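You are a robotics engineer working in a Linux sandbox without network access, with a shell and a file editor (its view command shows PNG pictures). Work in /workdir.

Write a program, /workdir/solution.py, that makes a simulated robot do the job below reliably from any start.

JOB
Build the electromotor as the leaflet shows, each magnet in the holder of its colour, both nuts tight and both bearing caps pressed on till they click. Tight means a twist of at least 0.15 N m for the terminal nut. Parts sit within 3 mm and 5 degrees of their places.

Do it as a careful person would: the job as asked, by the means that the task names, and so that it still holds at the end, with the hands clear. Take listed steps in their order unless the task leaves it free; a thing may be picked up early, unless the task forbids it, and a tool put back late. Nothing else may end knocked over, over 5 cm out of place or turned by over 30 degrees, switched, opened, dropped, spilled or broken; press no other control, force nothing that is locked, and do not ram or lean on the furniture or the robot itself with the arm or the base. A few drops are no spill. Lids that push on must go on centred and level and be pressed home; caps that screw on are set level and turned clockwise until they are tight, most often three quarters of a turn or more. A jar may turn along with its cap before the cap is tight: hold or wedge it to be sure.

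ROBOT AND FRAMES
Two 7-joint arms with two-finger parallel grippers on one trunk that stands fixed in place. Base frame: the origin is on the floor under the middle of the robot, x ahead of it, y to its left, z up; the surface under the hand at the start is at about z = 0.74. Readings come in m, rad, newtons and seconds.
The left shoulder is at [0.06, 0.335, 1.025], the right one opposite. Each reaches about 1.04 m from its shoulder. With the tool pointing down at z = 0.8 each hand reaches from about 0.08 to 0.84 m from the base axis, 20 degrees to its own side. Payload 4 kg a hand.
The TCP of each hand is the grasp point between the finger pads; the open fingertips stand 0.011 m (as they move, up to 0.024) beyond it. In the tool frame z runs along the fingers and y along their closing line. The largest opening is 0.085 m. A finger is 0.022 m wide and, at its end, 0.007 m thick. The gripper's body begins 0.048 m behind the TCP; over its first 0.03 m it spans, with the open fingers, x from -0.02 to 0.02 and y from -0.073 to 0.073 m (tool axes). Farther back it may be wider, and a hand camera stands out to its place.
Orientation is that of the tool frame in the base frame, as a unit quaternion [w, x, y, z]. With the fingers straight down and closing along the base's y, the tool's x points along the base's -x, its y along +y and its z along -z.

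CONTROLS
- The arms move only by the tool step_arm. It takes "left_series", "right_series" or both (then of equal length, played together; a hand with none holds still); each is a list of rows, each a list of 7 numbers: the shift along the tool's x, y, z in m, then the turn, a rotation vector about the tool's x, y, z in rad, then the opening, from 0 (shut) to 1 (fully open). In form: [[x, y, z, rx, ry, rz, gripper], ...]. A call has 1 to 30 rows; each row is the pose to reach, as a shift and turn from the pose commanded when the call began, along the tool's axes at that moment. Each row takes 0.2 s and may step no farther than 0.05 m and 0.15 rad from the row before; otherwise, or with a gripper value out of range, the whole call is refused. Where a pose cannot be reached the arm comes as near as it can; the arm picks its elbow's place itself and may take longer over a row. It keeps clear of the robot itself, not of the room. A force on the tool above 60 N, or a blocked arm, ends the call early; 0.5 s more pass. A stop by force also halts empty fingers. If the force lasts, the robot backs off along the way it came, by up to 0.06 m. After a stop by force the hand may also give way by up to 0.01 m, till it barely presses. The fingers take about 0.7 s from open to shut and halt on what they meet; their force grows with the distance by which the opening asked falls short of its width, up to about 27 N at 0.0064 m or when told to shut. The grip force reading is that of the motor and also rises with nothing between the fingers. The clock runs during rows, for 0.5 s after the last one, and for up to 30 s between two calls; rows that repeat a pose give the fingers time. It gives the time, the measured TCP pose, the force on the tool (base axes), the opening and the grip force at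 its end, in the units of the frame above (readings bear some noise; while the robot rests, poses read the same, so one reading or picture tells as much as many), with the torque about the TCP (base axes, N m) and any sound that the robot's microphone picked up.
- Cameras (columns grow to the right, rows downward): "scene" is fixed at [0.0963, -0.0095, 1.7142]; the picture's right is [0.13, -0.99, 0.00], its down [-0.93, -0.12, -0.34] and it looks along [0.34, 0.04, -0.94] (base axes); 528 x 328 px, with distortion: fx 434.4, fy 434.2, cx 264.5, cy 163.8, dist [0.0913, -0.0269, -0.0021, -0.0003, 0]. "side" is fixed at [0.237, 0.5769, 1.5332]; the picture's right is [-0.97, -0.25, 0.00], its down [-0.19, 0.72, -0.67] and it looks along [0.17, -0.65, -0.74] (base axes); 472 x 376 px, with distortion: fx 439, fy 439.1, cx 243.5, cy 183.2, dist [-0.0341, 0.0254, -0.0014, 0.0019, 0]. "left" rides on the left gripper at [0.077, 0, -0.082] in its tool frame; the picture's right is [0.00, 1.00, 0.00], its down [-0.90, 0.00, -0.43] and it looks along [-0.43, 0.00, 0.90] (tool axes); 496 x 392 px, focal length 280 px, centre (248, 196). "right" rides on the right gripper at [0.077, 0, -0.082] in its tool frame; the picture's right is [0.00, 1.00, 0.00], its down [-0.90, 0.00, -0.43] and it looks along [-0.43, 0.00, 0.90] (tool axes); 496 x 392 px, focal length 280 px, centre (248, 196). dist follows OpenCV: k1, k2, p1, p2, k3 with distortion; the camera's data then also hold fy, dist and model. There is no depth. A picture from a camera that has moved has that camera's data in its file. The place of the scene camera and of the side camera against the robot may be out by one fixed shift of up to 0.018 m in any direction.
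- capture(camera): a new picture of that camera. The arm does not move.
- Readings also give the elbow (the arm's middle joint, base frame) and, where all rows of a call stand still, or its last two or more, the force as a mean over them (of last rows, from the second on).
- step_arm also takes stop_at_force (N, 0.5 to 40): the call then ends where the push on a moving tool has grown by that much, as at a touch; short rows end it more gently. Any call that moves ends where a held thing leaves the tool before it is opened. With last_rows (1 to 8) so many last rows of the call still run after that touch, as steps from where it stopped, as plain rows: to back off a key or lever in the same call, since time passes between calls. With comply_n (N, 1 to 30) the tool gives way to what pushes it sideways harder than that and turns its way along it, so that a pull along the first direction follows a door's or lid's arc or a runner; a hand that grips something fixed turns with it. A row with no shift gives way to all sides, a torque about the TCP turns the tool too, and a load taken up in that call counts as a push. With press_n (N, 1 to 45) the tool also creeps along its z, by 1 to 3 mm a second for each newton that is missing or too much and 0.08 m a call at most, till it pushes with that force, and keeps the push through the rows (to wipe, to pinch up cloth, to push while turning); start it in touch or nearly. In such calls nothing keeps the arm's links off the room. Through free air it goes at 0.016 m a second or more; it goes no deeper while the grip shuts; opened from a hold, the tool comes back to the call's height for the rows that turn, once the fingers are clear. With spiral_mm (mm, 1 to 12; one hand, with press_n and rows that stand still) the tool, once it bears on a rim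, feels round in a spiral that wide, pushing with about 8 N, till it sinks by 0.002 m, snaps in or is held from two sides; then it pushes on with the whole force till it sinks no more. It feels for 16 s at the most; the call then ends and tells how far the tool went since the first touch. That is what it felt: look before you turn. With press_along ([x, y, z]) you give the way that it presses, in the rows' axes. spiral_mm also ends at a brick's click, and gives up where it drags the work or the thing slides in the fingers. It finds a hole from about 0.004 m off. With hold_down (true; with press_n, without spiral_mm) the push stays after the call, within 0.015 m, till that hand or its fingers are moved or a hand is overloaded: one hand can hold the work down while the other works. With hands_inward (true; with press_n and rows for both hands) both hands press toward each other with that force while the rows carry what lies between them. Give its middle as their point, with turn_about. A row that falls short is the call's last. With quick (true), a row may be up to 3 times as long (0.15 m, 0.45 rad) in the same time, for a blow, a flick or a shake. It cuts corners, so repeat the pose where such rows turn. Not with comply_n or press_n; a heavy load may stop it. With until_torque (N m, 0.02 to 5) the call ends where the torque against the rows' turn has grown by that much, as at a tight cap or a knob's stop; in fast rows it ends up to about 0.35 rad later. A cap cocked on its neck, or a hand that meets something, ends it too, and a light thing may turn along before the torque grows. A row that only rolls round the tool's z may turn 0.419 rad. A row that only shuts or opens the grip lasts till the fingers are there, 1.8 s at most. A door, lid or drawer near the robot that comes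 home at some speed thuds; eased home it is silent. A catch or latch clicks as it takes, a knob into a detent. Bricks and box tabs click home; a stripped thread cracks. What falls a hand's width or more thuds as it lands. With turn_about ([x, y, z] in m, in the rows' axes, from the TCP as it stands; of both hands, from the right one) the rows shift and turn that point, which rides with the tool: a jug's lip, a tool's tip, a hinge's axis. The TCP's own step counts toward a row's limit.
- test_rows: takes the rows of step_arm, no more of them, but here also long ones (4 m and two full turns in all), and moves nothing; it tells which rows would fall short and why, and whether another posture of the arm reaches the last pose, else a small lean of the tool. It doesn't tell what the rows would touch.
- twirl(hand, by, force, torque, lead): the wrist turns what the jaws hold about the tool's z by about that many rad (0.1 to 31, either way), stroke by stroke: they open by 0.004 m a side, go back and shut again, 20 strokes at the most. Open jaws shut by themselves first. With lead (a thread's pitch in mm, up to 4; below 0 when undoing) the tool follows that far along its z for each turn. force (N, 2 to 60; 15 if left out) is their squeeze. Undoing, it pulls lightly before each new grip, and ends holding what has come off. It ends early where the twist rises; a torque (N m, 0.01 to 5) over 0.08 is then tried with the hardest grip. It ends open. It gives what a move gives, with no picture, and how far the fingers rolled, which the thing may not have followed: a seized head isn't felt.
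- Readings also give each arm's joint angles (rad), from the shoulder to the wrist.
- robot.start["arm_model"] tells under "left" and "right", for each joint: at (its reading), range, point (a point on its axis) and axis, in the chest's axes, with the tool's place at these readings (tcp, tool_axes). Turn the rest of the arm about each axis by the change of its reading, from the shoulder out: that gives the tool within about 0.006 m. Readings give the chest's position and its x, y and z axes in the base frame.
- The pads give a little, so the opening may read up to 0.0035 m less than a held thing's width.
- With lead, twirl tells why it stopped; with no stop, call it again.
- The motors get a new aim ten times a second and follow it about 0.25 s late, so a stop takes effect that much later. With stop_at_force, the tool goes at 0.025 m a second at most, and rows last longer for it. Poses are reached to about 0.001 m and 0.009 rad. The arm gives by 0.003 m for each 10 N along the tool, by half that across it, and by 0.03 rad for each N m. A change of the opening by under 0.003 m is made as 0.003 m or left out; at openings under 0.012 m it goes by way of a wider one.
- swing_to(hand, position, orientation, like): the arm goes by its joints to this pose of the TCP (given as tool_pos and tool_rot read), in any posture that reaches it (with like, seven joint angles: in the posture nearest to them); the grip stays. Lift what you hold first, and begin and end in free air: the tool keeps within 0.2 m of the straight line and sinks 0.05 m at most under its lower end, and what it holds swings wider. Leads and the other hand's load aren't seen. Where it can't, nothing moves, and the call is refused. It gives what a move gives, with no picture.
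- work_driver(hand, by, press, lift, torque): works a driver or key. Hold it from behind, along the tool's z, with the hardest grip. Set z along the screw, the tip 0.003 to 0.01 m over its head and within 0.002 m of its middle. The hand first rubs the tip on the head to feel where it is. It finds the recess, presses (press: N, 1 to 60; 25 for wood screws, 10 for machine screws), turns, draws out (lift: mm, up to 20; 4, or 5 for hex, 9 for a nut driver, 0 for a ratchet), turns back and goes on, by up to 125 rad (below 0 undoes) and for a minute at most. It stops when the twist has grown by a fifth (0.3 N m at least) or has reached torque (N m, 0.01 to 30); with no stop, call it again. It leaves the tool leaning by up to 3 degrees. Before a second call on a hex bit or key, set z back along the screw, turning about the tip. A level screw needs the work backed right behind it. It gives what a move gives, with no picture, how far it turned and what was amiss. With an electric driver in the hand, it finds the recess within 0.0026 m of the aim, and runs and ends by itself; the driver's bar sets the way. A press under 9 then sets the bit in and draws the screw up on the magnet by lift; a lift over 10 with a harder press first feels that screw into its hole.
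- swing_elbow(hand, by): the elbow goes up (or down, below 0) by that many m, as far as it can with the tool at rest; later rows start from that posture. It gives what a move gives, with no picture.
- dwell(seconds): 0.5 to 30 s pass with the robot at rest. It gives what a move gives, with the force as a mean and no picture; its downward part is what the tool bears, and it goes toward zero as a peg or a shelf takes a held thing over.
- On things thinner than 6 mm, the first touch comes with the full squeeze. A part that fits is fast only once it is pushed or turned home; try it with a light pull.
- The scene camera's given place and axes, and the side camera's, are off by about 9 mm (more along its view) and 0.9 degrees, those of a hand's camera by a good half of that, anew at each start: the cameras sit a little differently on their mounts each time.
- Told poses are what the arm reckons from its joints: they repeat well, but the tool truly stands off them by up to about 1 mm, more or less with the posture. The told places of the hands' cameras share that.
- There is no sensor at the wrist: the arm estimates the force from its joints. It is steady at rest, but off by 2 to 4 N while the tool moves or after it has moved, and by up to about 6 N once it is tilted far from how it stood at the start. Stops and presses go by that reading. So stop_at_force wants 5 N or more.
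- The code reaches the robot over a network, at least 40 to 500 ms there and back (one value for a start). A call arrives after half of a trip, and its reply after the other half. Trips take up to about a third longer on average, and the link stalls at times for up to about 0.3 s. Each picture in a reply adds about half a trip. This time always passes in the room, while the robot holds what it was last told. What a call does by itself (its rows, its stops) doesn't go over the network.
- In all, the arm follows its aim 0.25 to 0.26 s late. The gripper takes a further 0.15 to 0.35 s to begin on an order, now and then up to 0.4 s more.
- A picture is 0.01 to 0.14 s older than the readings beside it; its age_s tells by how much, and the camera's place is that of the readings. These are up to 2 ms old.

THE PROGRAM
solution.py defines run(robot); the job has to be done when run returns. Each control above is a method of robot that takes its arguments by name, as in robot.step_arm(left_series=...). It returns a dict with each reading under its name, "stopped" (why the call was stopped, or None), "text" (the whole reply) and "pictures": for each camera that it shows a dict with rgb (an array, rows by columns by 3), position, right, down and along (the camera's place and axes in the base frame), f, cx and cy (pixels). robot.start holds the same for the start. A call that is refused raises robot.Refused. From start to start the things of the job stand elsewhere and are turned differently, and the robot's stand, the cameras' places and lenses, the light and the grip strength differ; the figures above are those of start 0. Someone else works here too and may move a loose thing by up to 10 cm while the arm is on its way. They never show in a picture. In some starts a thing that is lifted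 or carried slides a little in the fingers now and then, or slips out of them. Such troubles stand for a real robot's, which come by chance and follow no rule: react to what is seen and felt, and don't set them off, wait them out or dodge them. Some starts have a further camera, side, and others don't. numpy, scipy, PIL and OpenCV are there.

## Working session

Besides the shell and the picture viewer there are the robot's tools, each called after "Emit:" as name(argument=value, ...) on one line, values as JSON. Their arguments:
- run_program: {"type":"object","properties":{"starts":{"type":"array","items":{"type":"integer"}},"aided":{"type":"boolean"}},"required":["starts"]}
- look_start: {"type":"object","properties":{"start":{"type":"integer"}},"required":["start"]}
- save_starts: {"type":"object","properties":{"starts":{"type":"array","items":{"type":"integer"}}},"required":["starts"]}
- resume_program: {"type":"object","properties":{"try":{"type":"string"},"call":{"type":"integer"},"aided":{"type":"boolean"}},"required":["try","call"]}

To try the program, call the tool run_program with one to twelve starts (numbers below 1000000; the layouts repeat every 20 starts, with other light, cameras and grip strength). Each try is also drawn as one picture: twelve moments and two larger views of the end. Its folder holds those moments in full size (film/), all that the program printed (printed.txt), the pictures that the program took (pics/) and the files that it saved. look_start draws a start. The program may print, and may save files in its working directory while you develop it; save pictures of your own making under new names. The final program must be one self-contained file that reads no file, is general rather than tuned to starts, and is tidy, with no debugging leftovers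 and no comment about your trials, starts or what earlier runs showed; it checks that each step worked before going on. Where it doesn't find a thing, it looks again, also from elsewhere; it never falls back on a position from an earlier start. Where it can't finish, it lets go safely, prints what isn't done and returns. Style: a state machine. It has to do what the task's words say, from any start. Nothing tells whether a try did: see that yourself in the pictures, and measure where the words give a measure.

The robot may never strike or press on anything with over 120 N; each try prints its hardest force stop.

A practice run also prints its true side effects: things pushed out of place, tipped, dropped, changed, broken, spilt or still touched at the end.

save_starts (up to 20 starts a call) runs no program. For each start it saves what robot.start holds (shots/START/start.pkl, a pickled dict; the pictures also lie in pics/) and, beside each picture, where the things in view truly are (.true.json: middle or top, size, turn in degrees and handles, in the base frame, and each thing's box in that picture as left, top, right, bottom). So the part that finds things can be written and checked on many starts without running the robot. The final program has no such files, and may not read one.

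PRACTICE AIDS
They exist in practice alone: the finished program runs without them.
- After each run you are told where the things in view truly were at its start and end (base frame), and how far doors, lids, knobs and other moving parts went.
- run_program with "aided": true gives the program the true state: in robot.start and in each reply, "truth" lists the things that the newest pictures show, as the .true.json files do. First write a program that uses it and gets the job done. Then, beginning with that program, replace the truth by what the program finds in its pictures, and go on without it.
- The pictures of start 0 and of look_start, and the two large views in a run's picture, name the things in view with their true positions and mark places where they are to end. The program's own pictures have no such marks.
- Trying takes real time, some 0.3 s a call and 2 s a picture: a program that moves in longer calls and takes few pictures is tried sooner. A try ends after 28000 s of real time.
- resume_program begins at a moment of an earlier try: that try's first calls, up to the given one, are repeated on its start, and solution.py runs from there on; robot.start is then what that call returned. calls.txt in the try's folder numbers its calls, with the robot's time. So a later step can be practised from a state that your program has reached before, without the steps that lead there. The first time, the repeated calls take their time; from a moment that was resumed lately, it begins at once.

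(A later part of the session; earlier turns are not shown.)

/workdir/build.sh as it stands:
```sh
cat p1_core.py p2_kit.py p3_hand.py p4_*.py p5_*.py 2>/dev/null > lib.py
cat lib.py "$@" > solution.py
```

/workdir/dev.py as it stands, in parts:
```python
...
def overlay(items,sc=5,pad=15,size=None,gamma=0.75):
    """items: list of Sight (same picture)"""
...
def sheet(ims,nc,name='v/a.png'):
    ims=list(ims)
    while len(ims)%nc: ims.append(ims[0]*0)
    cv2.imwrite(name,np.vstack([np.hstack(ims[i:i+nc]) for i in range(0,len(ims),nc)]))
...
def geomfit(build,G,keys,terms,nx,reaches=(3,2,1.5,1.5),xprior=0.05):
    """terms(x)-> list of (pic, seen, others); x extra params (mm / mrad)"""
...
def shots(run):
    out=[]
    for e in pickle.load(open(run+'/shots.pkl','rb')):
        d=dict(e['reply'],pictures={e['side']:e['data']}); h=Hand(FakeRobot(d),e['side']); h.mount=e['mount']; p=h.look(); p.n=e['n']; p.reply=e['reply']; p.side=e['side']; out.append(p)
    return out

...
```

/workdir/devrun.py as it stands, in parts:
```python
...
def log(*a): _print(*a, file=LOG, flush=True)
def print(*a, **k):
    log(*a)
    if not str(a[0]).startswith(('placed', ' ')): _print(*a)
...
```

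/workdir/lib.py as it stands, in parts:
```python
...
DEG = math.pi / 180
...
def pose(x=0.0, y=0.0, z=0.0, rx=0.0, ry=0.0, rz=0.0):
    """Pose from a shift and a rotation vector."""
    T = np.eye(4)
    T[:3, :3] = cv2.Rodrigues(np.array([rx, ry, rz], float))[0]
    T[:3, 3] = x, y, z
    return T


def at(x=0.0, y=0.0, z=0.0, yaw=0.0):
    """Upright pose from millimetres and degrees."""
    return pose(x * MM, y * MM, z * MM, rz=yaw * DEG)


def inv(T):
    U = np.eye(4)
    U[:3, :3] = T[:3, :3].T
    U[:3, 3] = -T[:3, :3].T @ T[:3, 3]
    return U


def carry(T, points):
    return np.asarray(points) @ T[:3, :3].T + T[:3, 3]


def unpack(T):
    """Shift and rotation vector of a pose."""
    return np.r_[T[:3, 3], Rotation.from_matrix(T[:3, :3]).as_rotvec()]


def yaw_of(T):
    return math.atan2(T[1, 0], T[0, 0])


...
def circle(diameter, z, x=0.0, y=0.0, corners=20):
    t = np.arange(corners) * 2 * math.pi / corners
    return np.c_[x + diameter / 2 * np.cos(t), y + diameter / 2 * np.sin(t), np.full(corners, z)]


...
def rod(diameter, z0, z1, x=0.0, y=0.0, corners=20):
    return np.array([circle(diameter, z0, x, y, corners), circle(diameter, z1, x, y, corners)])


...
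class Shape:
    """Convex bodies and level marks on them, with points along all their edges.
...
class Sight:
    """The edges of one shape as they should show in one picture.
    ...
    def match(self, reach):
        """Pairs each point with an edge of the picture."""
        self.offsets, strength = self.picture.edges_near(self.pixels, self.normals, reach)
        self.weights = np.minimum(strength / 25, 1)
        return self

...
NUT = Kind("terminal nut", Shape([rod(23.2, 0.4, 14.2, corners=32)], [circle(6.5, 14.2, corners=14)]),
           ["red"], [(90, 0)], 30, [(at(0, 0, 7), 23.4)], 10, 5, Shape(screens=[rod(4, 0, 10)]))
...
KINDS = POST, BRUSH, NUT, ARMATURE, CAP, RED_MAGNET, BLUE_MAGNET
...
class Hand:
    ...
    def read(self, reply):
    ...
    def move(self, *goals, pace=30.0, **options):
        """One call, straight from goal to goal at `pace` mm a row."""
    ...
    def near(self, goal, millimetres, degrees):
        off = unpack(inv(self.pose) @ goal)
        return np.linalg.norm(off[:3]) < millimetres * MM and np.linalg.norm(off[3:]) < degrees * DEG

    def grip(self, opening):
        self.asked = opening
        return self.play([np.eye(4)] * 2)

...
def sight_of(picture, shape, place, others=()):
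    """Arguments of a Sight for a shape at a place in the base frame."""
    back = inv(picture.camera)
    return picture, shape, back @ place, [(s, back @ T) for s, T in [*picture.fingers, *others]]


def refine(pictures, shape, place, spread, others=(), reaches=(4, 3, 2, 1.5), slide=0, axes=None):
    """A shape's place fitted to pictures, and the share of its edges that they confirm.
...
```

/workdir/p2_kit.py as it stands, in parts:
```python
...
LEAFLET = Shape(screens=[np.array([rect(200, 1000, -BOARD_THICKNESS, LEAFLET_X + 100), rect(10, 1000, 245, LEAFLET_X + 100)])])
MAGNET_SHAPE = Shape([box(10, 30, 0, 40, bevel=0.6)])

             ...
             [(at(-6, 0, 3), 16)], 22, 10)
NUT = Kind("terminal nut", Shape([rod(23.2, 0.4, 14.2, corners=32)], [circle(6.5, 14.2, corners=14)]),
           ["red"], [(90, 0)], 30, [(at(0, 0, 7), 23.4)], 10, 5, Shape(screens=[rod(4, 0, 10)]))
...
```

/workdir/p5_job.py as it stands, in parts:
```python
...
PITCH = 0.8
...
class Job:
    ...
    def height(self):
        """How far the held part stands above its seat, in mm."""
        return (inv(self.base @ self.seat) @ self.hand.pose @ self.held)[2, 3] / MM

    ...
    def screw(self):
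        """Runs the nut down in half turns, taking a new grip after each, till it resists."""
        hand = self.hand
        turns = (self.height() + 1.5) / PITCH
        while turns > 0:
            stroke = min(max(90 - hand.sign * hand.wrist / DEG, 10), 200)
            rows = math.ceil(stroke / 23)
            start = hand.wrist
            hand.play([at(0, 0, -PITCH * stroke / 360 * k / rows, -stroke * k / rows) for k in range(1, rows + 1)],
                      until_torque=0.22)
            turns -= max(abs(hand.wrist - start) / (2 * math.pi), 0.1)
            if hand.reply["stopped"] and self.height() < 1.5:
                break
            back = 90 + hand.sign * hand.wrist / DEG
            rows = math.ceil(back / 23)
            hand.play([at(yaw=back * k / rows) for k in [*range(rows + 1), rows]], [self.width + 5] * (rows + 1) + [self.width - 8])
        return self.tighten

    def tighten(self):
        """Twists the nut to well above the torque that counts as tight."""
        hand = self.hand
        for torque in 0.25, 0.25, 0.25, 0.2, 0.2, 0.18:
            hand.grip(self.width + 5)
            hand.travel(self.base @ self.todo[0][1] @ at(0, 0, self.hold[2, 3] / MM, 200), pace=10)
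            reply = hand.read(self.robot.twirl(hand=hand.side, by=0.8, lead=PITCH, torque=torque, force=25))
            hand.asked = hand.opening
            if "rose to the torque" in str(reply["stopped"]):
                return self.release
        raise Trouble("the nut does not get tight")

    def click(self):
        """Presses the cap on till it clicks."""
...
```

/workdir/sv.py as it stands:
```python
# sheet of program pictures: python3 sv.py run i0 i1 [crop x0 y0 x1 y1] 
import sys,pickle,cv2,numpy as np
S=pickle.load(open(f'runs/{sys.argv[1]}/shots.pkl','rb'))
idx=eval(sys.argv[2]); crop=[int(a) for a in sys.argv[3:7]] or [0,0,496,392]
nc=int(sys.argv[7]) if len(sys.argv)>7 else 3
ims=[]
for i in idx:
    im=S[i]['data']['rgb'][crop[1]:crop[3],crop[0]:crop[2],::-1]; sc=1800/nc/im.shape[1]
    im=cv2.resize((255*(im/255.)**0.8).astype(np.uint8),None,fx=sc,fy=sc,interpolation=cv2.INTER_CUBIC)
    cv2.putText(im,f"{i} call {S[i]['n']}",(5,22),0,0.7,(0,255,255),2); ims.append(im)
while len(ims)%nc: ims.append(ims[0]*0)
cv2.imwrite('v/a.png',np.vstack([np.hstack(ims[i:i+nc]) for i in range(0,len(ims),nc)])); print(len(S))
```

```bash
cd /workdir; grep -v "shot\|seen" runs/016_start2/log.txt | sed -n '1,200p' | cut -c1-210 | awk '/terminal nut/{f=1} f' | head -70
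```

```text
choose call 98 t=176.2 terminal nut right [ 36.3 -37.8  82.9  -0.6  -0.2  -0.1] open 22.8 wrist 105
approach call 98 t=176.2 terminal nut right [ 36.3 -37.8  82.9  -0.6  -0.2  -0.1] open 22.8 wrist 105
grasp call 102 t=186.3 terminal nut right [ -24.2 -265.8  112.1   -0.     0.1 -180. ] open 40.0 wrist -30
     refine grasp part moved [ 0.37 -0.04  0.71  0.    0.   -0.  ] 0.75
     refine grasp part moved [-0.22 -0.44  0.    0.    0.   -0.01] 0.69
align call 107 t=195.9 terminal nut right [ -24.1 -265.9   31.1   -0.1    0.1 -178.7] open 23.6 wrist -35
     refine align part moved [-6.59  0.25 -5.82  0.11  6.72  0.01] 0.83
     refine align base moved [-0.11 -0.74 -0.14  0.   -0.   -0.02] 0.93
     refine align part moved [-0.61  0.02 -0.97  0.19  0.65  0.02] 0.86
     refine align part moved [ 0.07 -0.05  0.01  0.09  0.19  0.02] 0.85
     refine align base moved [ 0.15  0.08  0.03  0.   -0.   -0.01] 0.93
insert call 115 t=207.1 terminal nut right [ -42.6  -36.6   83.5    9.1    2.1 -149.7] open 23.2 wrist -39
   [116 step_arm t=209.9] stopped in row 7 (right hand): the force on the tool changed by as much as was asked; the commanded pose now lies on the row's line, as far along as the tool got
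     press 5 {} [ 0.65 -0.62  4.81 -0.12 -0.17 -0.14] F [0.2 0.4 2.9] open 23.2
screw call 117 t=212.3 terminal nut right [ -41.6  -37.3   69.9    9.3    2.1 -149.6] open 23.2 wrist -41
   [150 step_arm t=330.0] stopped in row 4 (right hand): the torque grew by the amount asked; the commanded pose is now the measured one
tighten call 150 t=330.0 terminal nut right [ -41.9  -36.2   63.2    8.4    0.4 -127.3] open 15.2 wrist 9
   [153 twirl t=340.5] fingers rolled: 0.803 | strokes: 1
   [156 twirl t=351.0] fingers rolled: 0.803 | strokes: 1
   [159 twirl t=361.6] fingers rolled: 0.803 | strokes: 1
   [162 twirl t=371.9] fingers rolled: 0.803 | strokes: 1
   [165 twirl t=382.1] fingers rolled: 0.803 | strokes: 1
   [168 twirl t=392.5] fingers rolled: 0.803 | strokes: 1
trouble: the nut does not get tight
recover call 168 t=392.5 terminal nut right [-44.2 -38.3  59.6  -0.2  -0.1 154.2] open 12.8 wrist -53
choose call 169 t=394.1 terminal nut right [-44.2 -38.3  59.6  -0.2  -0.1 154.2] open 30.8 wrist -53
approach call 169 t=394.1 terminal nut right [-44.2 -38.3  59.6  -0.2  -0.1 154.2] open 30.8 wrist -53
grasp call 174 t=402.0 terminal nut right [ -88.9 -265.5  112.6    0.    -0.3 -166.2] open 40.0 wrist 8
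     refine grasp part moved [ 0.32 -0.09  0.58  0.    0.   -0.07] 0.78
     refine grasp part moved [-0.09 -0.12  0.    0.    0.    0.03] 0.75
align call 179 t=410.9 terminal nut right [ -89.5 -265.7   31.     0.1   -0.3 -164.1] open 22.8 wrist 12
     refine align part moved [-6.33  0.26 -5.72  0.08  7.11 -0.03] 0.75
     refine align base moved [-0.73 -0.13 -0.07  0.   -0.   -0.28] 0.93
     refine align part moved [-0.56  0.05 -0.97  0.03  0.26 -0.01] 0.81
     refine align part moved [ 0.09  0.01  0.01 -0.   -0.15 -0.01] 0.78
     refine align base moved [-0.21 -0.05  0.04  0.   -0.   -0.01] 0.92
insert call 187 t=421.9 terminal nut right [ -42.9  -37.6   82.5    9.8    2.1 -149.8] open 22.8 wrist -11
   [188 step_arm t=424.8] stopped in row 7 (right hand): the force on the tool changed by as much as was asked; the commanded pose now lies on the row's line, as far along as the tool got
     press 5 {} [ 0.77 -0.15  5.56 -0.07  0.09  0.16] F [-1.4  0.   4.6] open 22.8
screw call 189 t=427.2 terminal nut right [ -42.2  -37.    70.5    9.1    2.  -149.8] open 22.8 wrist -11
   [206 step_arm t=487.0] stopped in row 5 (right hand): the torque grew by the amount asked; the commanded pose is now the measured one
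tighten call 206 t=487.0 terminal nut right [ -42.4  -36.8   65.7    8.7    3.4 -162.3] open 15.2 wrist -17
   [209 twirl t=492.6] fingers rolled: 0.0 | strokes: 0 | stopped: the jaws are shut, and hold nothing
   [212 twirl t=497.9] fingers rolled: 0.0 | strokes: 0 | stopped: the grip shut on nothing
   [215 twirl t=503.5] fingers rolled: 0.0 | strokes: 0 | stopped: the grip shut on nothing
   [218 twirl t=509.1] fingers rolled: 0.0 | strokes: 0 | stopped: the grip shut on nothing
   [221 twirl t=514.5] fingers rolled: 0.0 | strokes: 0 | stopped: the grip shut on nothing
   [224 twirl t=519.7] fingers rolled: 0.0 | strokes: 0 | stopped: the grip shut on nothing
trouble: the nut does not get tight
recover call 224 t=519.7 terminal nut right [ -43.1  -37.6   63.2   -0.2    0.1 -160. ] open 0.0 wrist -14
choose call 225 t=521.6 terminal nut right [ -43.   -37.5   63.1   -0.2    0.1 -160. ] open 30.8 wrist -14
search call 225 t=521.6 terminal nut right [ -43.   -37.5   63.1   -0.2    0.1 -160. ] open 30.8 wrist -14
finish call 254 t=573.0 terminal nut left [-100.3  250.   260.     0.1    0.4 -180. ] open 84.8 wrist -17
not done: terminal nut
not done: terminal nut
not done: armature
not done: bearing cap
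not done: bearing cap
not done: red magnet
not done: blue magnet
```

```bash
cd /workdir && for s in 0 1 2 3; do echo == $s; grep  "press\|^placed" runs/016_start$s/log.txt | cut -c1-150 | head -14; done; grep "shot" runs/016_start2/log.txt | tr '\n' ' '
```

```text
== 0
     press 12 {} [ 0.88  0.18  0.49 -0.31  0.04  0.04] F [-1.5  1.7 13.1] open 11.9
placed bearing post [ 0.03 -0.05  1.48 -0.14  1.32  0.98] 0.8870967741935484
     press 12 {} [ 0.9  -0.18  0.15  0.04 -0.11  0.19] F [-1.6  0.5 10.6] open 11.9
placed bearing post [ 0.72  0.07  1.52  0.02  0.89 -0.1 ] 0.967741935483871
     press 10 {} [-0.43  0.69  0.41 -0.11  0.38  0.15] F [-3.  -3.4 10. ] open 15.9
placed brush holder [ 0.26  0.38  0.17 -0.04 -0.64  0.83] 0.9319727891156463
     press 10 {} [ 0.06 -0.76 -0.08  0.01  0.2  -0.1 ] F [-2.8 -3.6  9.3] open 15.9
placed brush holder [ 0.46 -0.41 -0.02  0.11 -1.52  0.2 ] 0.9838709677419355
     press 5 {} [ 0.94 -0.07  4.07 -0.04 -0.15  0.22] F [-1.5 -0.4  4.4] open 22.9
     press 5 {} [ 1.16 -0.02  2.86 -0.14 -0.11  0.06] F [-0.7 -3.   4.1] open 22.9
     press 5 {} [0.06 0.5  0.82 0.23 0.07 0.09] F [-1.9 -0.3  3.6] open 23.2
     press 5 {} [-1.24 -1.51 -1.64 -0.4   0.15 -0.04] F [-0.9  1.9  5.6] open 13.899999999999999
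== 1
     press 12 {} [-0.41  0.83  0.3   0.15 -0.07  0.13] F [-2.8  4.5 13.1] open 12.0
placed bearing post [-0.73  0.3   1.47  0.23 -0.43  0.3 ] 0.853448275862069
     press 12 {} [ 0.3  -0.18  0.21 -0.25  0.09 -0.13] F [-1.1  4.5 11.6] open 12.0
placed bearing post [ 1.2  -0.11  0.86 -0.02 -0.59  0.19] 0.853448275862069
     press 10 {} [-0.28  0.25  4.27 -0.01 -0.02  0.22] F [-0.1 -2.2  1.1] open 16.0
     press 14 {'spiral_mm': 2} [-0.15 -0.39 -0.59 -0.01 -0.48 -0.12] F [ 1.5 -4.1 10. ] open 16.0
placed brush holder [-0.12 -0.28  0.11 -0.16 -0.82 -0.07] 0.9285714285714286
     press 10 {} [-0.2  -0.26 -0.5   0.03  0.35  0.05] F [-1.6 -2.1  9.5] open 16.0
placed brush holder [-0.22 -0.25 -0.19 -0.02 -1.81  0.18] 0.9431818181818182
     press 5 {} [ 0.69  0.35  5.95 -0.11 -0.18  0.21] F [-0.5 -1.4  4.8] open 22.8
     press 5 {} [-0.67  0.32  7.24 -0.1   0.08 -0.1 ] F [-1.8 -5.8  4.2] open 23.599999999999998
placed terminal nut [-0.13  0.36 -0.5   1.2   0.48  0.01] 0.9357798165137615
== 2
     press 12 {} [-0.8   0.23  0.59  0.01  0.02  0.21] F [-1.6  0.6 12.6] open 12.0
placed bearing post [-1.14  0.02  1.72  0.04 -0.28 -0.14] 0.853448275862069
     press 12 {} [-1.01 -0.15  0.17  0.07  0.07 -0.12] F [-2.7  1.1 12. ] open 12.0
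placed bearing post [-1.45 -0.17  1.77  0.14  0.05 -0.04] 0.8305084745762712
     press 10 {} [ 0.72  1.1  -0.   -0.11 -0.36  0.15] F [-1.7 -1.   9.5] open 16.0
placed brush holder [-0.04  0.5  -0.18 -0.09  0.24  0.31] 0.92
     press 10 {} [-0.07 -0.92 -0.14 -0.09 -0.28 -0.23] F [ 0.2 -0.6  9.6] open 16.0
placed brush holder [-0.23 -0.31 -0.04  0.05 -1.37 -0.3 ] 0.9463087248322147
     press 5 {} [ 0.65 -0.62  4.81 -0.12 -0.17 -0.14] F [0.2 0.4 2.9] open 23.2
     press 5 {} [ 0.77 -0.15  5.56 -0.07  0.09  0.16] F [-1.4  0.   4.6] open 22.8
== 3
     press 12 {} [ 0.56 -0.3   0.26  0.14  0.47  0.04] F [-3.4  4.5 12.4] open 12.0
placed bearing post [ 0.89 -0.13  1.4   0.03  0.27 -0.31] 0.868421052631579
     press 12 {} [-0.97 -0.34  0.39  0.24  0.03 -0.25] F [-2.3  2.9  4.8] open 12.0
placed bearing post [-0.9   0.07  1.25  0.11 -0.26  1.29] 0.896551724137931
     press 10 {} [ 0.99  0.61  0.49  0.21 -0.45  0.25] F [-2.7 -2.8  9.6] open 16.099999999999998
placed brush holder [ 0.53  0.38 -0.03 -0.11 -0.67  0.47] 0.934640522875817
     press 10 {} [-0.59  0.    0.12  0.38 -0.07 -0.1 ] F [-2.1 -2.  10.6] open 16.099999999999998
placed brush holder [-0.17  0.27  0.16  0.18 -1.15 -0.09] 0.930379746835443
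     press 5 {} [ 0.1  -0.05  5.9   0.1  -0.26 -0.27] F [ 0.4 -0.9  3.2] open 23.599999999999998
     press 5 {} [ 0.34 -0.74  6.31 -0.07  0.39  0.04] F [-0.7 -0.8  4.5] open 22.8
   [1 shot 0]    [2 shot 1]    [8 shot 2]    [10 shot 3]    [12 shot 4]    [14 shot 5]    [17 shot 6]    [19 shot 7]    [21 shot 8]    [23 shot 9]    [25 shot 10]    [28 shot 11]    [30 shot 12]    [33 shot 13]    [35 shot 14]    [39 shot 15]    [44 shot 16]    [47 shot 17]    [50 shot 18]    [52 shot 19]    [56 shot 20]    [61 shot 21]    [66 shot 22]    [69 shot 23]    [71 shot 24]    [75 shot 25]    [80 shot 26]    [83 shot 27]    [86 shot 28]    [88 shot 29]    [93 shot 30]    [98 shot 31]    [102 shot 32]    [105 shot 33]    [107 shot 34]    [111 shot 35]    [115 shot 36]    [172 shot 37]    [174 shot 38]    [177 shot 39]    [179 shot 40]    [183 shot 41]    [187 shot 42]    [228 shot 43]    [231 shot 44]    [234 shot 45]    [238 shot 46]    [242 shot 47]    [246 shot 48]    [250 shot 49]    [254 shot 50] 
```

```bash
cd /workdir && python3 sv.py 016_start2 "[33,34,35,36,40,41]" 168 200 328 340 3
```

```text
51
```

View /workdir/v/a.png

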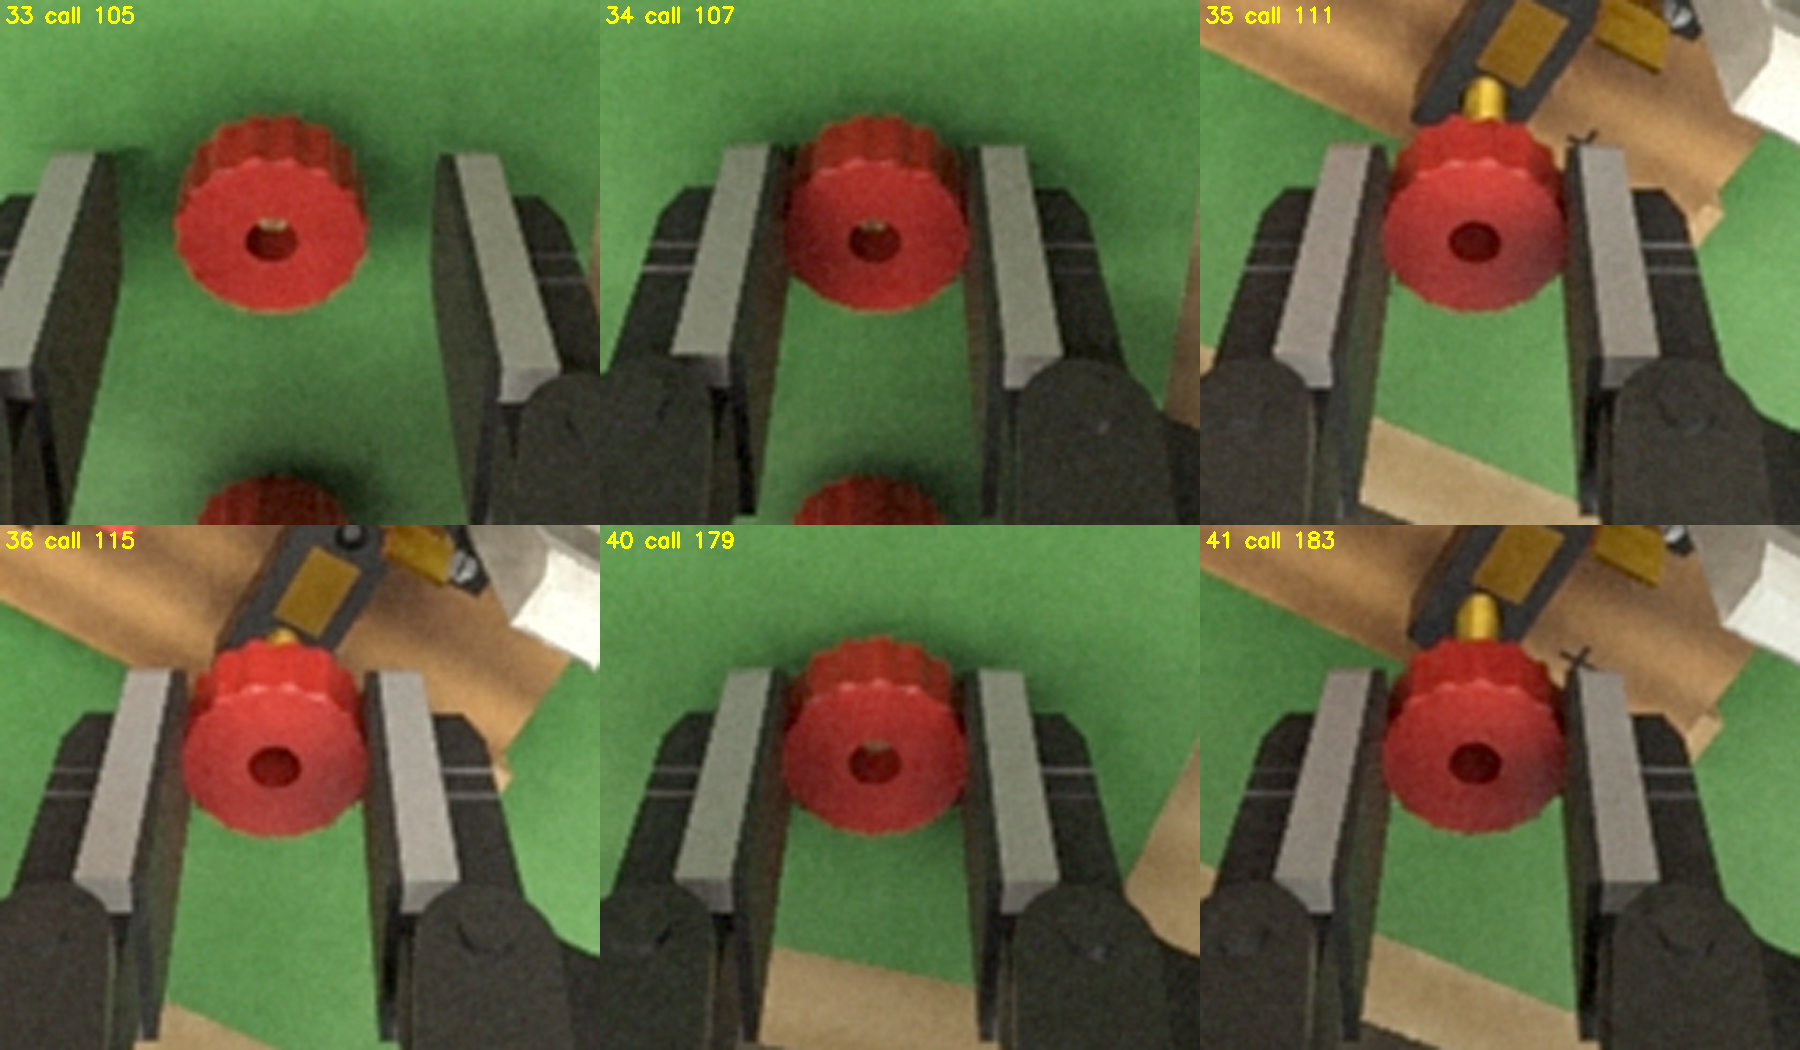

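```bash
cd /workdir && cat >> dev.py <<'EOF'

def picks(run):
    """(kind index, [hover, open, shut] shot numbers) for each grasp in a run"""
    import re
    out=[]; last=None; cur=None
    for l in open(run+'/log.txt'):
        m=re.match(r'\s+\[\d+ shot (\d+)\]',l)
        if m:
            last=int(m[1])
            if cur is not None and len(cur[1])<4: cur[1].append(last)
        elif l.startswith('grasp call'):
            cur=([i for i,k in enumerate(KINDS) if k.name in l][0],[last]); out.append(cur)
    return out
EOF
cat > g8.py <<'EOF'
from dev import *
data=[]
for s in range(4):
    run=f'runs/016_start{s}'; S=shots(run); E=pickle.load(open(run+'/shots.pkl','rb'))
    for k,idx in [p for p in picks(run) if KINDS[p[0]] is NUT][:2]:
        place=E[idx[1]]['job']['job']['part'][3]
        data.append(([S[i] for i in idx[:3]],place))
def build(G):
    body=np.array([circle(G.d0,G.z0,corners=32),circle(G.d1,G.z1,corners=32)])
    return Shape([body],[circle(G.h,G.z1,corners=14)])
def terms(x):
    out=[]
    for j,(P,pl) in enumerate(data):
        for p in P[:2]:
            t=sight_of(p,None,pose(x[2*j],x[2*j+1])@pl); out.append((p,t[2],t[3]))
    return out
G,X,sh=geomfit(build,dict(d0=23.2,d1=23.2,z0=0.4,z1=14.2,h=6.5),['d0','d1','z0','z1','h'],terms,2*len(data))
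ims=[overlay([Sight(p,sh,S,o)],size=(300,300),pad=6) for p,S,o in terms(X)[:12]]
sheet(ims,6)
for j,(P,pl) in enumerate(data):
    pl=pose(X[2*j],X[2*j+1])@pl
    for shape in (NUT.shape,sh):
        q,s=refine([P[2]],shape,pl,(4,.5,4,1,8,1),(),(6,4,3,2,1.5),0,P[2].hand); print(unpack(inv(P[2].hand)@q@inv(pl)@P[2].hand@pose(*carry(inv(P[2].hand),pl[:3,3])))[3:]*57.3,(carry(inv(P[2].hand),q[:3,3])-carry(inv(P[2].hand),pl[:3,3]))*1e3,round(s,2),end=' | ')
    print()
EOF
python3 g8.py; for s in 0 1 2 3; do grep -A3 "^align" runs/016_start$s/log.txt | grep -A2 "post\|brush" | grep "align part" | cut -c29-; done
```

```text
median 0.265 {'d0': 23.29, 'd1': 23.42, 'z0': 4.44, 'z1': 14.11, 'h': 6.47}
[-0.26 -4.57  0.  ] [ 4.96  0.2  -4.16] 0.69 | [ 0.04 -0.31  0.02] [ 0.37  0.26 -0.32] 0.92 | 
[-0.01 -5.56  0.  ] [ 5.9  -0.08 -4.95] 0.69 | [ 0.09 -0.24  0.02] [ 0.4  -0.03 -0.42] 0.86 | 
[ 0.26 -7.23  0.01] [ 5.77  0.32 -4.88] 0.8 | [ 0.21 -0.11  0.01] [0.13 0.44 0.07] 0.96 | 
[-0.18 -7.59  0.01] [ 6.38 -0.05 -6.02] 0.82 | [0.09 0.59 0.01] [ 0.33  0.13 -0.75] 0.95 | 
[-0.08 -7.71  0.02] [ 6.78  0.31 -5.56] 0.76 | [ 0.44 -0.16  0.02] [ 0.88  0.52 -0.74] 0.93 | 
[-0.17 -7.95 -0.03] [ 5.97 -0.01 -4.73] 0.76 | [ 0.11 -0.65  0.01] [ 0.38  0.18 -0.21] 0.92 | 
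[ 0.25 -7.27  0.06] [ 4.92  0.02 -4.34] 0.81 | [ 0.03 -0.33  0.02] [ 0.14 -0.11 -0.09] 0.89 | 
[-0.32 -7.61 -0.01] [ 5.4   0.25 -5.16] 0.87 | [ 0.01 -0.54  0.02] [-0.06  0.41 -0.08] 0.95 | 
 [ 0.37 -0.1   0.68 -0.02  0.31  0.44] 0.85
 [ 0.27 -0.03  0.85 -0.02  0.69  0.03] 0.84
 [-0.52 -0.01  0.37 -0.22  1.91 -0.23] 0.85
 [-0.41 -0.2   0.55 -0.25  1.48  0.45] 0.86
 [-0.42  0.07  1.06  0.13 -0.67 -0.05] 0.83
 [ 0.09 -0.01  0.79 -0.01  0.93  0.13] 0.84
 [ 0.21 -0.02  0.18  0.06 -0.42  0.13] 0.88
 [-0.25  0.05 -0.44 -0.05  1.04 -0.03] 0.9
 [-0.2  -0.07  0.97 -0.02 -0.84 -0.02] 0.84
 [-0.3   0.1   1.13  0.37 -0.99  0.01] 0.84
 [-0.05 -0.12 -0.02 -0.08 -0.35  0.32] 0.85
 [-1.12 -0.07 -1.05 -0.41 -0.08  0.02] 0.87
 [-0.04  0.05  0.39  0.13  0.63 -0.03] 0.84
 [-0.24 -0.08  0.72  0.11 -0.6  -0.42] 0.85
 [-0.58 -0.01 -0.68  0.07  0.08  0.05] 0.89
 [-0.23 -0.12 -0.02 -0.07 -0.63 -0.06] 0.88
```

View /workdir/v/a.png

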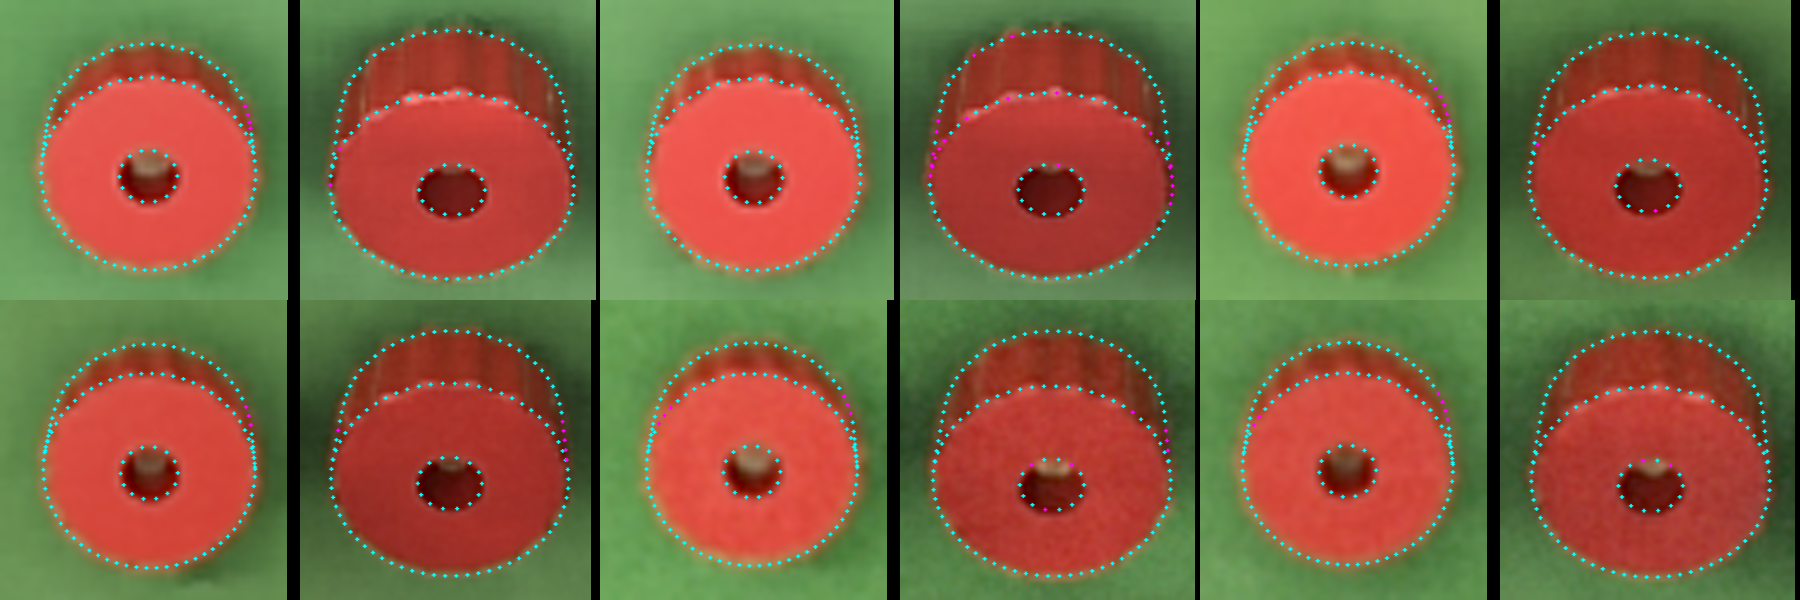

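```bash
cd /workdir && python3 - <<'EOF'
s=open('p2_kit.py').read()
s=s.replace('Shape([rod(23.2, 0.4, 14.2, corners=32)], [circle(6.5, 14.2, corners=14)])','NUT_SHAPE')
s=s.replace('MAGNET_SHAPE =','NUT_SHAPE = Shape([rod(23.35, 4.4, 14.1, corners=32)], [circle(6.5, 14.1, corners=14)], [rod(14, 0, 4.4)])\nMAGNET_SHAPE =',1)
open('p2_kit.py','w').write(s)
s=open('p5_job.py').read()
s=s.replace('''        turns = (self.height() + 1.5) / PITCH
''','''        turns = (self.height() + 1.5) / PITCH
        seat = self.base @ self.seat
        upright = seat @ at(0, 0, self.height(), (yaw_of(hand.pose) - yaw_of(seat @ self.hold)) / DEG) @ self.hold
        if not hand.near(upright, 2, 2):
            hand.grip(self.width + 7)
            hand.move(upright, pace=3)
            hand.grip(0)
            self.held = inv(self.hold)
''')
s=s.replace('''            if "rose to the torque" in str(reply["stopped"]):
                return self.release
''','''            if "rose to the torque" in str(reply["stopped"]):
                return self.release
            if abs(hand.opening - self.width) > 16:
                break
''')
open('p5_job.py','w').write(s)
EOF
sh build.sh devrun.py
```

```text
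(no output)
```

Emit:
run_program(starts=[4,5,6,7], aided=true)

```text
start 4: the program ran to its end; ended at 526 s after 215 calls; force stops 0; side effects: none; picture: runs/017_start4/film.png
truly, at the start (base frame, m): bearing post middle [0.44, 0.32, 0.789], turned -90.0 degrees; bearing post middle [0.44, 0.255, 0.789], turned -90.0 degrees; wound armature middle [0.61, -0.123, 0.787], turned 0.0 degrees; red magnet block middle [0.59, 0.325, 0.785], turned -90.0 degrees; blue magnet block middle [0.59, 0.25, 0.785], turned -90.0 degrees; brush holder middle [0.494, -0.065, 0.79], turned -90.0 degrees; brush holder middle [0.494, -0.12, 0.79], turned -90.0 degrees; bearing cap middle [0.51, 0.32, 0.772], turned -90.0 degrees; bearing cap middle [0.51, 0.255, 0.772], turned -90.0 degrees; terminal nut middle [0.43, -0.18, 0.772], turned -90.0 degrees; terminal nut middle [0.495, -0.18, 0.772], turned -90.0 degrees; motor base middle [0.52, 0.085, 0.786], turned -90.0 degrees; electromotor board middle [0.525, 0.075, 0.765], turned -90.0 degrees
truly, at the end (base frame, m): bearing post middle [0.52, 0.141, 0.805], turned -90.0 degrees; bearing post middle [0.52, 0.028, 0.805], turned -90.0 degrees; wound armature middle [0.61, -0.123, 0.787], turned 0.0 degrees; red magnet block middle [0.59, 0.325, 0.785], turned -90.0 degrees; blue magnet block middle [0.59, 0.25, 0.785], turned -90.0 degrees; brush holder middle [0.49, 0.048, 0.806], turned -89.0 degrees; brush holder middle [0.55, 0.048, 0.806], turned 90.0 degrees; bearing cap middle [0.51, 0.32, 0.772], turned -90.0 degrees; bearing cap middle [0.51, 0.255, 0.772], turned -90.0 degrees; terminal nut middle [0.475, 0.051, 0.816], turned -75.0 degrees; terminal nut middle [0.476,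 0.048, 0.802], turned -132.0 degrees; motor base middle [0.52, 0.086, 0.786], turned -90.0 degrees; electromotor board middle [0.525, 0.075, 0.765], turned -90.0 degrees; electromotor leaflet middle [0.812, 0.033, 0.873], turned -87.0 degrees
trouble: the nut does not get tight
trouble: the terminal nut does not go into its seat
trouble: the terminal nut does not go into its seat
trouble: the terminal nut does not go into its seat
trouble: the terminal nut does not go into its seat
trouble: the terminal nut does not go into its seat
trouble: the terminal nut does not go into its seat
not done: terminal nut
not done: terminal nut
not done: armature
not done: bearing cap
not done: bearing cap
not done: red magnet
not done: blue magnet
robot time 525.7 real 582 calls 215

start 5: the program ran to its end; ended at 461 s after 210 calls; force stops 0; side effects: none; picture: runs/017_start5/film.png
truly, at the start (base frame, m): bearing post middle [0.34, 0.22, 0.789], turned -90.0 degrees; bearing post middle [0.34, 0.155, 0.789], turned -90.0 degrees; wound armature middle [0.51, -0.223, 0.787], turned 0.0 degrees; red magnet block middle [0.49, 0.225, 0.785], turned -90.0 degrees; blue magnet block middle [0.49, 0.15, 0.785], turned -90.0 degrees; brush holder middle [0.394, -0.165, 0.79], turned -90.0 degrees; brush holder middle [0.394, -0.22, 0.79], turned -90.0 degrees; bearing cap middle [0.41, 0.22, 0.772], turned -90.0 degrees; bearing cap middle [0.41, 0.155, 0.772], turned -90.0 degrees; terminal nut middle [0.33, -0.28, 0.772], turned -90.0 degrees; terminal nut middle [0.395, -0.28, 0.772], turned -90.0 degrees; motor base middle [0.42, -0.015, 0.786], turned -90.0 degrees; electromotor board middle [0.425, -0.025, 0.765], turned -90.0 degrees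; electromotor leaflet middle [0.704, 0.101, 0.873], turned -93.0 degrees
truly, at the end (base frame, m): bearing post middle [0.42, 0.04, 0.805], turned -90.0 degrees; bearing post middle [0.42, -0.072, 0.805], turned -90.0 degrees; wound armature middle [0.51, -0.223, 0.787], turned 0.0 degrees; red magnet block middle [0.49, 0.225, 0.785], turned -90.0 degrees; blue magnet block middle [0.49, 0.15, 0.785], turned -90.0 degrees; brush holder middle [0.39, -0.052, 0.806], turned -89.0 degrees; brush holder middle [0.45, -0.052, 0.806], turned 91.0 degrees; bearing cap middle [0.41, 0.22, 0.772], turned -90.0 degrees; bearing cap middle [0.41, 0.155, 0.772], turned -90.0 degrees; terminal nut middle [0.379, -0.052, 0.815], turned -63.0 degrees; terminal nut middle [0.376, -0.053, 0.801], turned 130.0 degrees; electromotor leaflet middle [0.704, 0.101, 0.873], turned -93.0 degrees; motor base middle [0.42, -0.014, 0.786], turned -90.0 degrees; electromotor board middle [0.425, -0.025, 0.765], turned -90.0 degrees
trouble: the terminal nut doesn't stay in its place
trouble: the terminal nut doesn't stay in its place
trouble: the nut does not get tight
trouble: the terminal nut does not go into its seat
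trouble: the terminal nut does not go into its seat
trouble: the terminal nut does not go into its seat
trouble: the terminal nut does not go into its seat
not done: terminal nut
not done: terminal nut
not done: armature
not done: bearing cap
not done: bearing cap
not done: red magnet
not done: blue magnet
robot time 460.9 real 478 calls 210

start 6: the program ran to its end; ended at 200 s after 120 calls; force stops 1, the hardest at 74 N; side effects: none; picture: runs/017_start6/film.png
truly, at the start (base frame, m): bearing post middle [0.34, 0.27, 0.789], turned -90.0 degrees; bearing post middle [0.34, 0.205, 0.789], turned -90.0 degrees; wound armature middle [0.51, -0.173, 0.787], turned 0.0 degrees; red magnet block middle [0.49, 0.275, 0.785], turned -90.0 degrees; blue magnet block middle [0.49, 0.2, 0.785], turned -90.0 degrees; brush holder middle [0.394, -0.115, 0.79], turned -90.0 degrees; brush holder middle [0.394, -0.17, 0.79], turned -90.0 degrees; bearing cap middle [0.41, 0.27, 0.772], turned -90.0 degrees; bearing cap middle [0.41, 0.205, 0.772], turned -90.0 degrees; terminal nut middle [0.33, -0.23, 0.772], turned -90.0 degrees; terminal nut middle [0.395, -0.23, 0.772], turned -90.0 degrees; motor base middle [0.42, 0.035, 0.786], turned -90.0 degrees; electromotor board middle [0.425, 0.025, 0.765], turned -90.0 degrees; electromotor leaflet middle [0.7, 0.084, 0.873], turned -91.0 degrees
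truly, at the end (base frame, m): bearing post middle [0.38, -0.048, 0.793], turned -84.0 degrees; bearing post middle [0.418, 0.008, 0.796], turned -90.0 degrees; wound armature middle [0.51, -0.173, 0.787], turned 0.0 degrees; red magnet block middle [0.49, 0.275, 0.785], turned -90.0 degrees; blue magnet block middle [0.49, 0.2, 0.785], turned -90.0 degrees; brush holder middle [0.394, -0.115, 0.79], turned -90.0 degrees; brush holder middle [0.394, -0.17, 0.79], turned -90.0 degrees; bearing cap middle [0.41, 0.27, 0.772], turned -90.0 degrees; bearing cap middle [0.41, 0.205, 0.772], turned -90.0 degrees; terminal nut middle [0.33, -0.23, 0.772], turned -90.0 degrees; terminal nut middle [0.395, -0.23, 0.772], turned -90.0 degrees; motor base middle [0.42, 0.036, 0.786], turned -90.0 degrees; electromotor board middle [0.425, 0.025, 0.765], turned -90.0 degrees; electromotor leaflet middle [0.7, 0.084, 0.873], turned -91.0 degrees
trouble: the bearing post does not sit in its place
trouble: the left arm was stopped: stopped in row 2 (left hand): the force on the tool passed its limit at 74 N (the readings are from after the stop); the commanded pose is now the measured one
trouble: the bearing post does not sit in its place
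not done: bearing post
not done: bearing post
not done: brush holder
not done: brush holder
not done: terminal nut
not done: terminal nut
not done: armature
not done: bearing cap
not done: bearing cap
not done: red magnet
not done: blue magnet
robot time 199.4 real 164 calls 120

start 7: the program ran to its end; ended at 148 s after 118 calls; force stops 0; side effects: none; picture: runs/017_start7/film.png
truly, at the start (base frame, m): bearing post middle [0.39, 0.22, 0.789], turned -90.0 degrees; bearing post middle [0.39, 0.155, 0.789], turned -90.0 degrees; wound armature middle [0.56, -0.223, 0.787], turned 0.0 degrees; red magnet block middle [0.54, 0.225, 0.785], turned -90.0 degrees; blue magnet block middle [0.54, 0.15, 0.785], turned -90.0 degrees; brush holder middle [0.444, -0.165, 0.79], turned -90.0 degrees; brush holder middle [0.444, -0.22, 0.79], turned -90.0 degrees; bearing cap middle [0.46, 0.22, 0.772], turned -90.0 degrees; bearing cap middle [0.46, 0.155, 0.772], turned -90.0 degrees; terminal nut middle [0.38, -0.28, 0.772], turned -90.0 degrees; terminal nut middle [0.445, -0.28, 0.772], turned -90.0 degrees; motor base middle [0.47, -0.015, 0.786], turned -90.0 degrees; electromotor board middle [0.475, -0.025, 0.765], turned -90.0 degrees; electromotor leaflet middle [0.793, 0.054, 0.873], turned -79.0 degrees
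truly, at the end (base frame, m): bearing post middle [0.496, 0.256, 0.789], turned -90.0 degrees; bearing post middle [0.469, -0.073, 0.805], turned -90.0 degrees; wound armature middle [0.56, -0.223, 0.787], turned 0.0 degrees; red magnet block middle [0.54, 0.225, 0.785], turned -90.0 degrees; blue magnet block middle [0.54, 0.15, 0.785], turned -90.0 degrees; brush holder middle [0.444, -0.165, 0.79], turned -90.0 degrees; brush holder middle [0.444, -0.22, 0.79], turned -90.0 degrees; bearing cap middle [0.46, 0.22, 0.772], turned -90.0 degrees; bearing cap middle [0.46, 0.155, 0.772], turned -90.0 degrees; terminal nut middle [0.38, -0.28, 0.772], turned -90.0 degrees; terminal nut middle [0.445, -0.28, 0.772], turned -90.0 degrees; motor base middle [0.469, -0.015, 0.786], turned -90.0 degrees; electromotor board middle [0.475, -0.025, 0.765], turned -90.0 degrees; electromotor leaflet middle [0.793, 0.054, 0.873], turned -79.0 degrees
trouble: the bearing post does not sit in its place
trouble: the left arm was stopped: stopped in row 2 (left hand): the arm was blocked (hand on something outside); the commanded pose is now the measured one
trouble: the left arm can't reach its goal
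trouble: the left arm can't reach its goal
trouble: the left arm can't reach its goal
trouble: the left arm can't reach its goal
trouble: the left arm can't reach its goal
not done: bearing post
not done: bearing post
not done: brush holder
not done: brush holder
not done: terminal nut
not done: terminal nut
not done: armature
not done: bearing cap
not done: bearing cap
not done: red magnet
not done: blue magnet
robot time 148.2 real 141 calls 118
```

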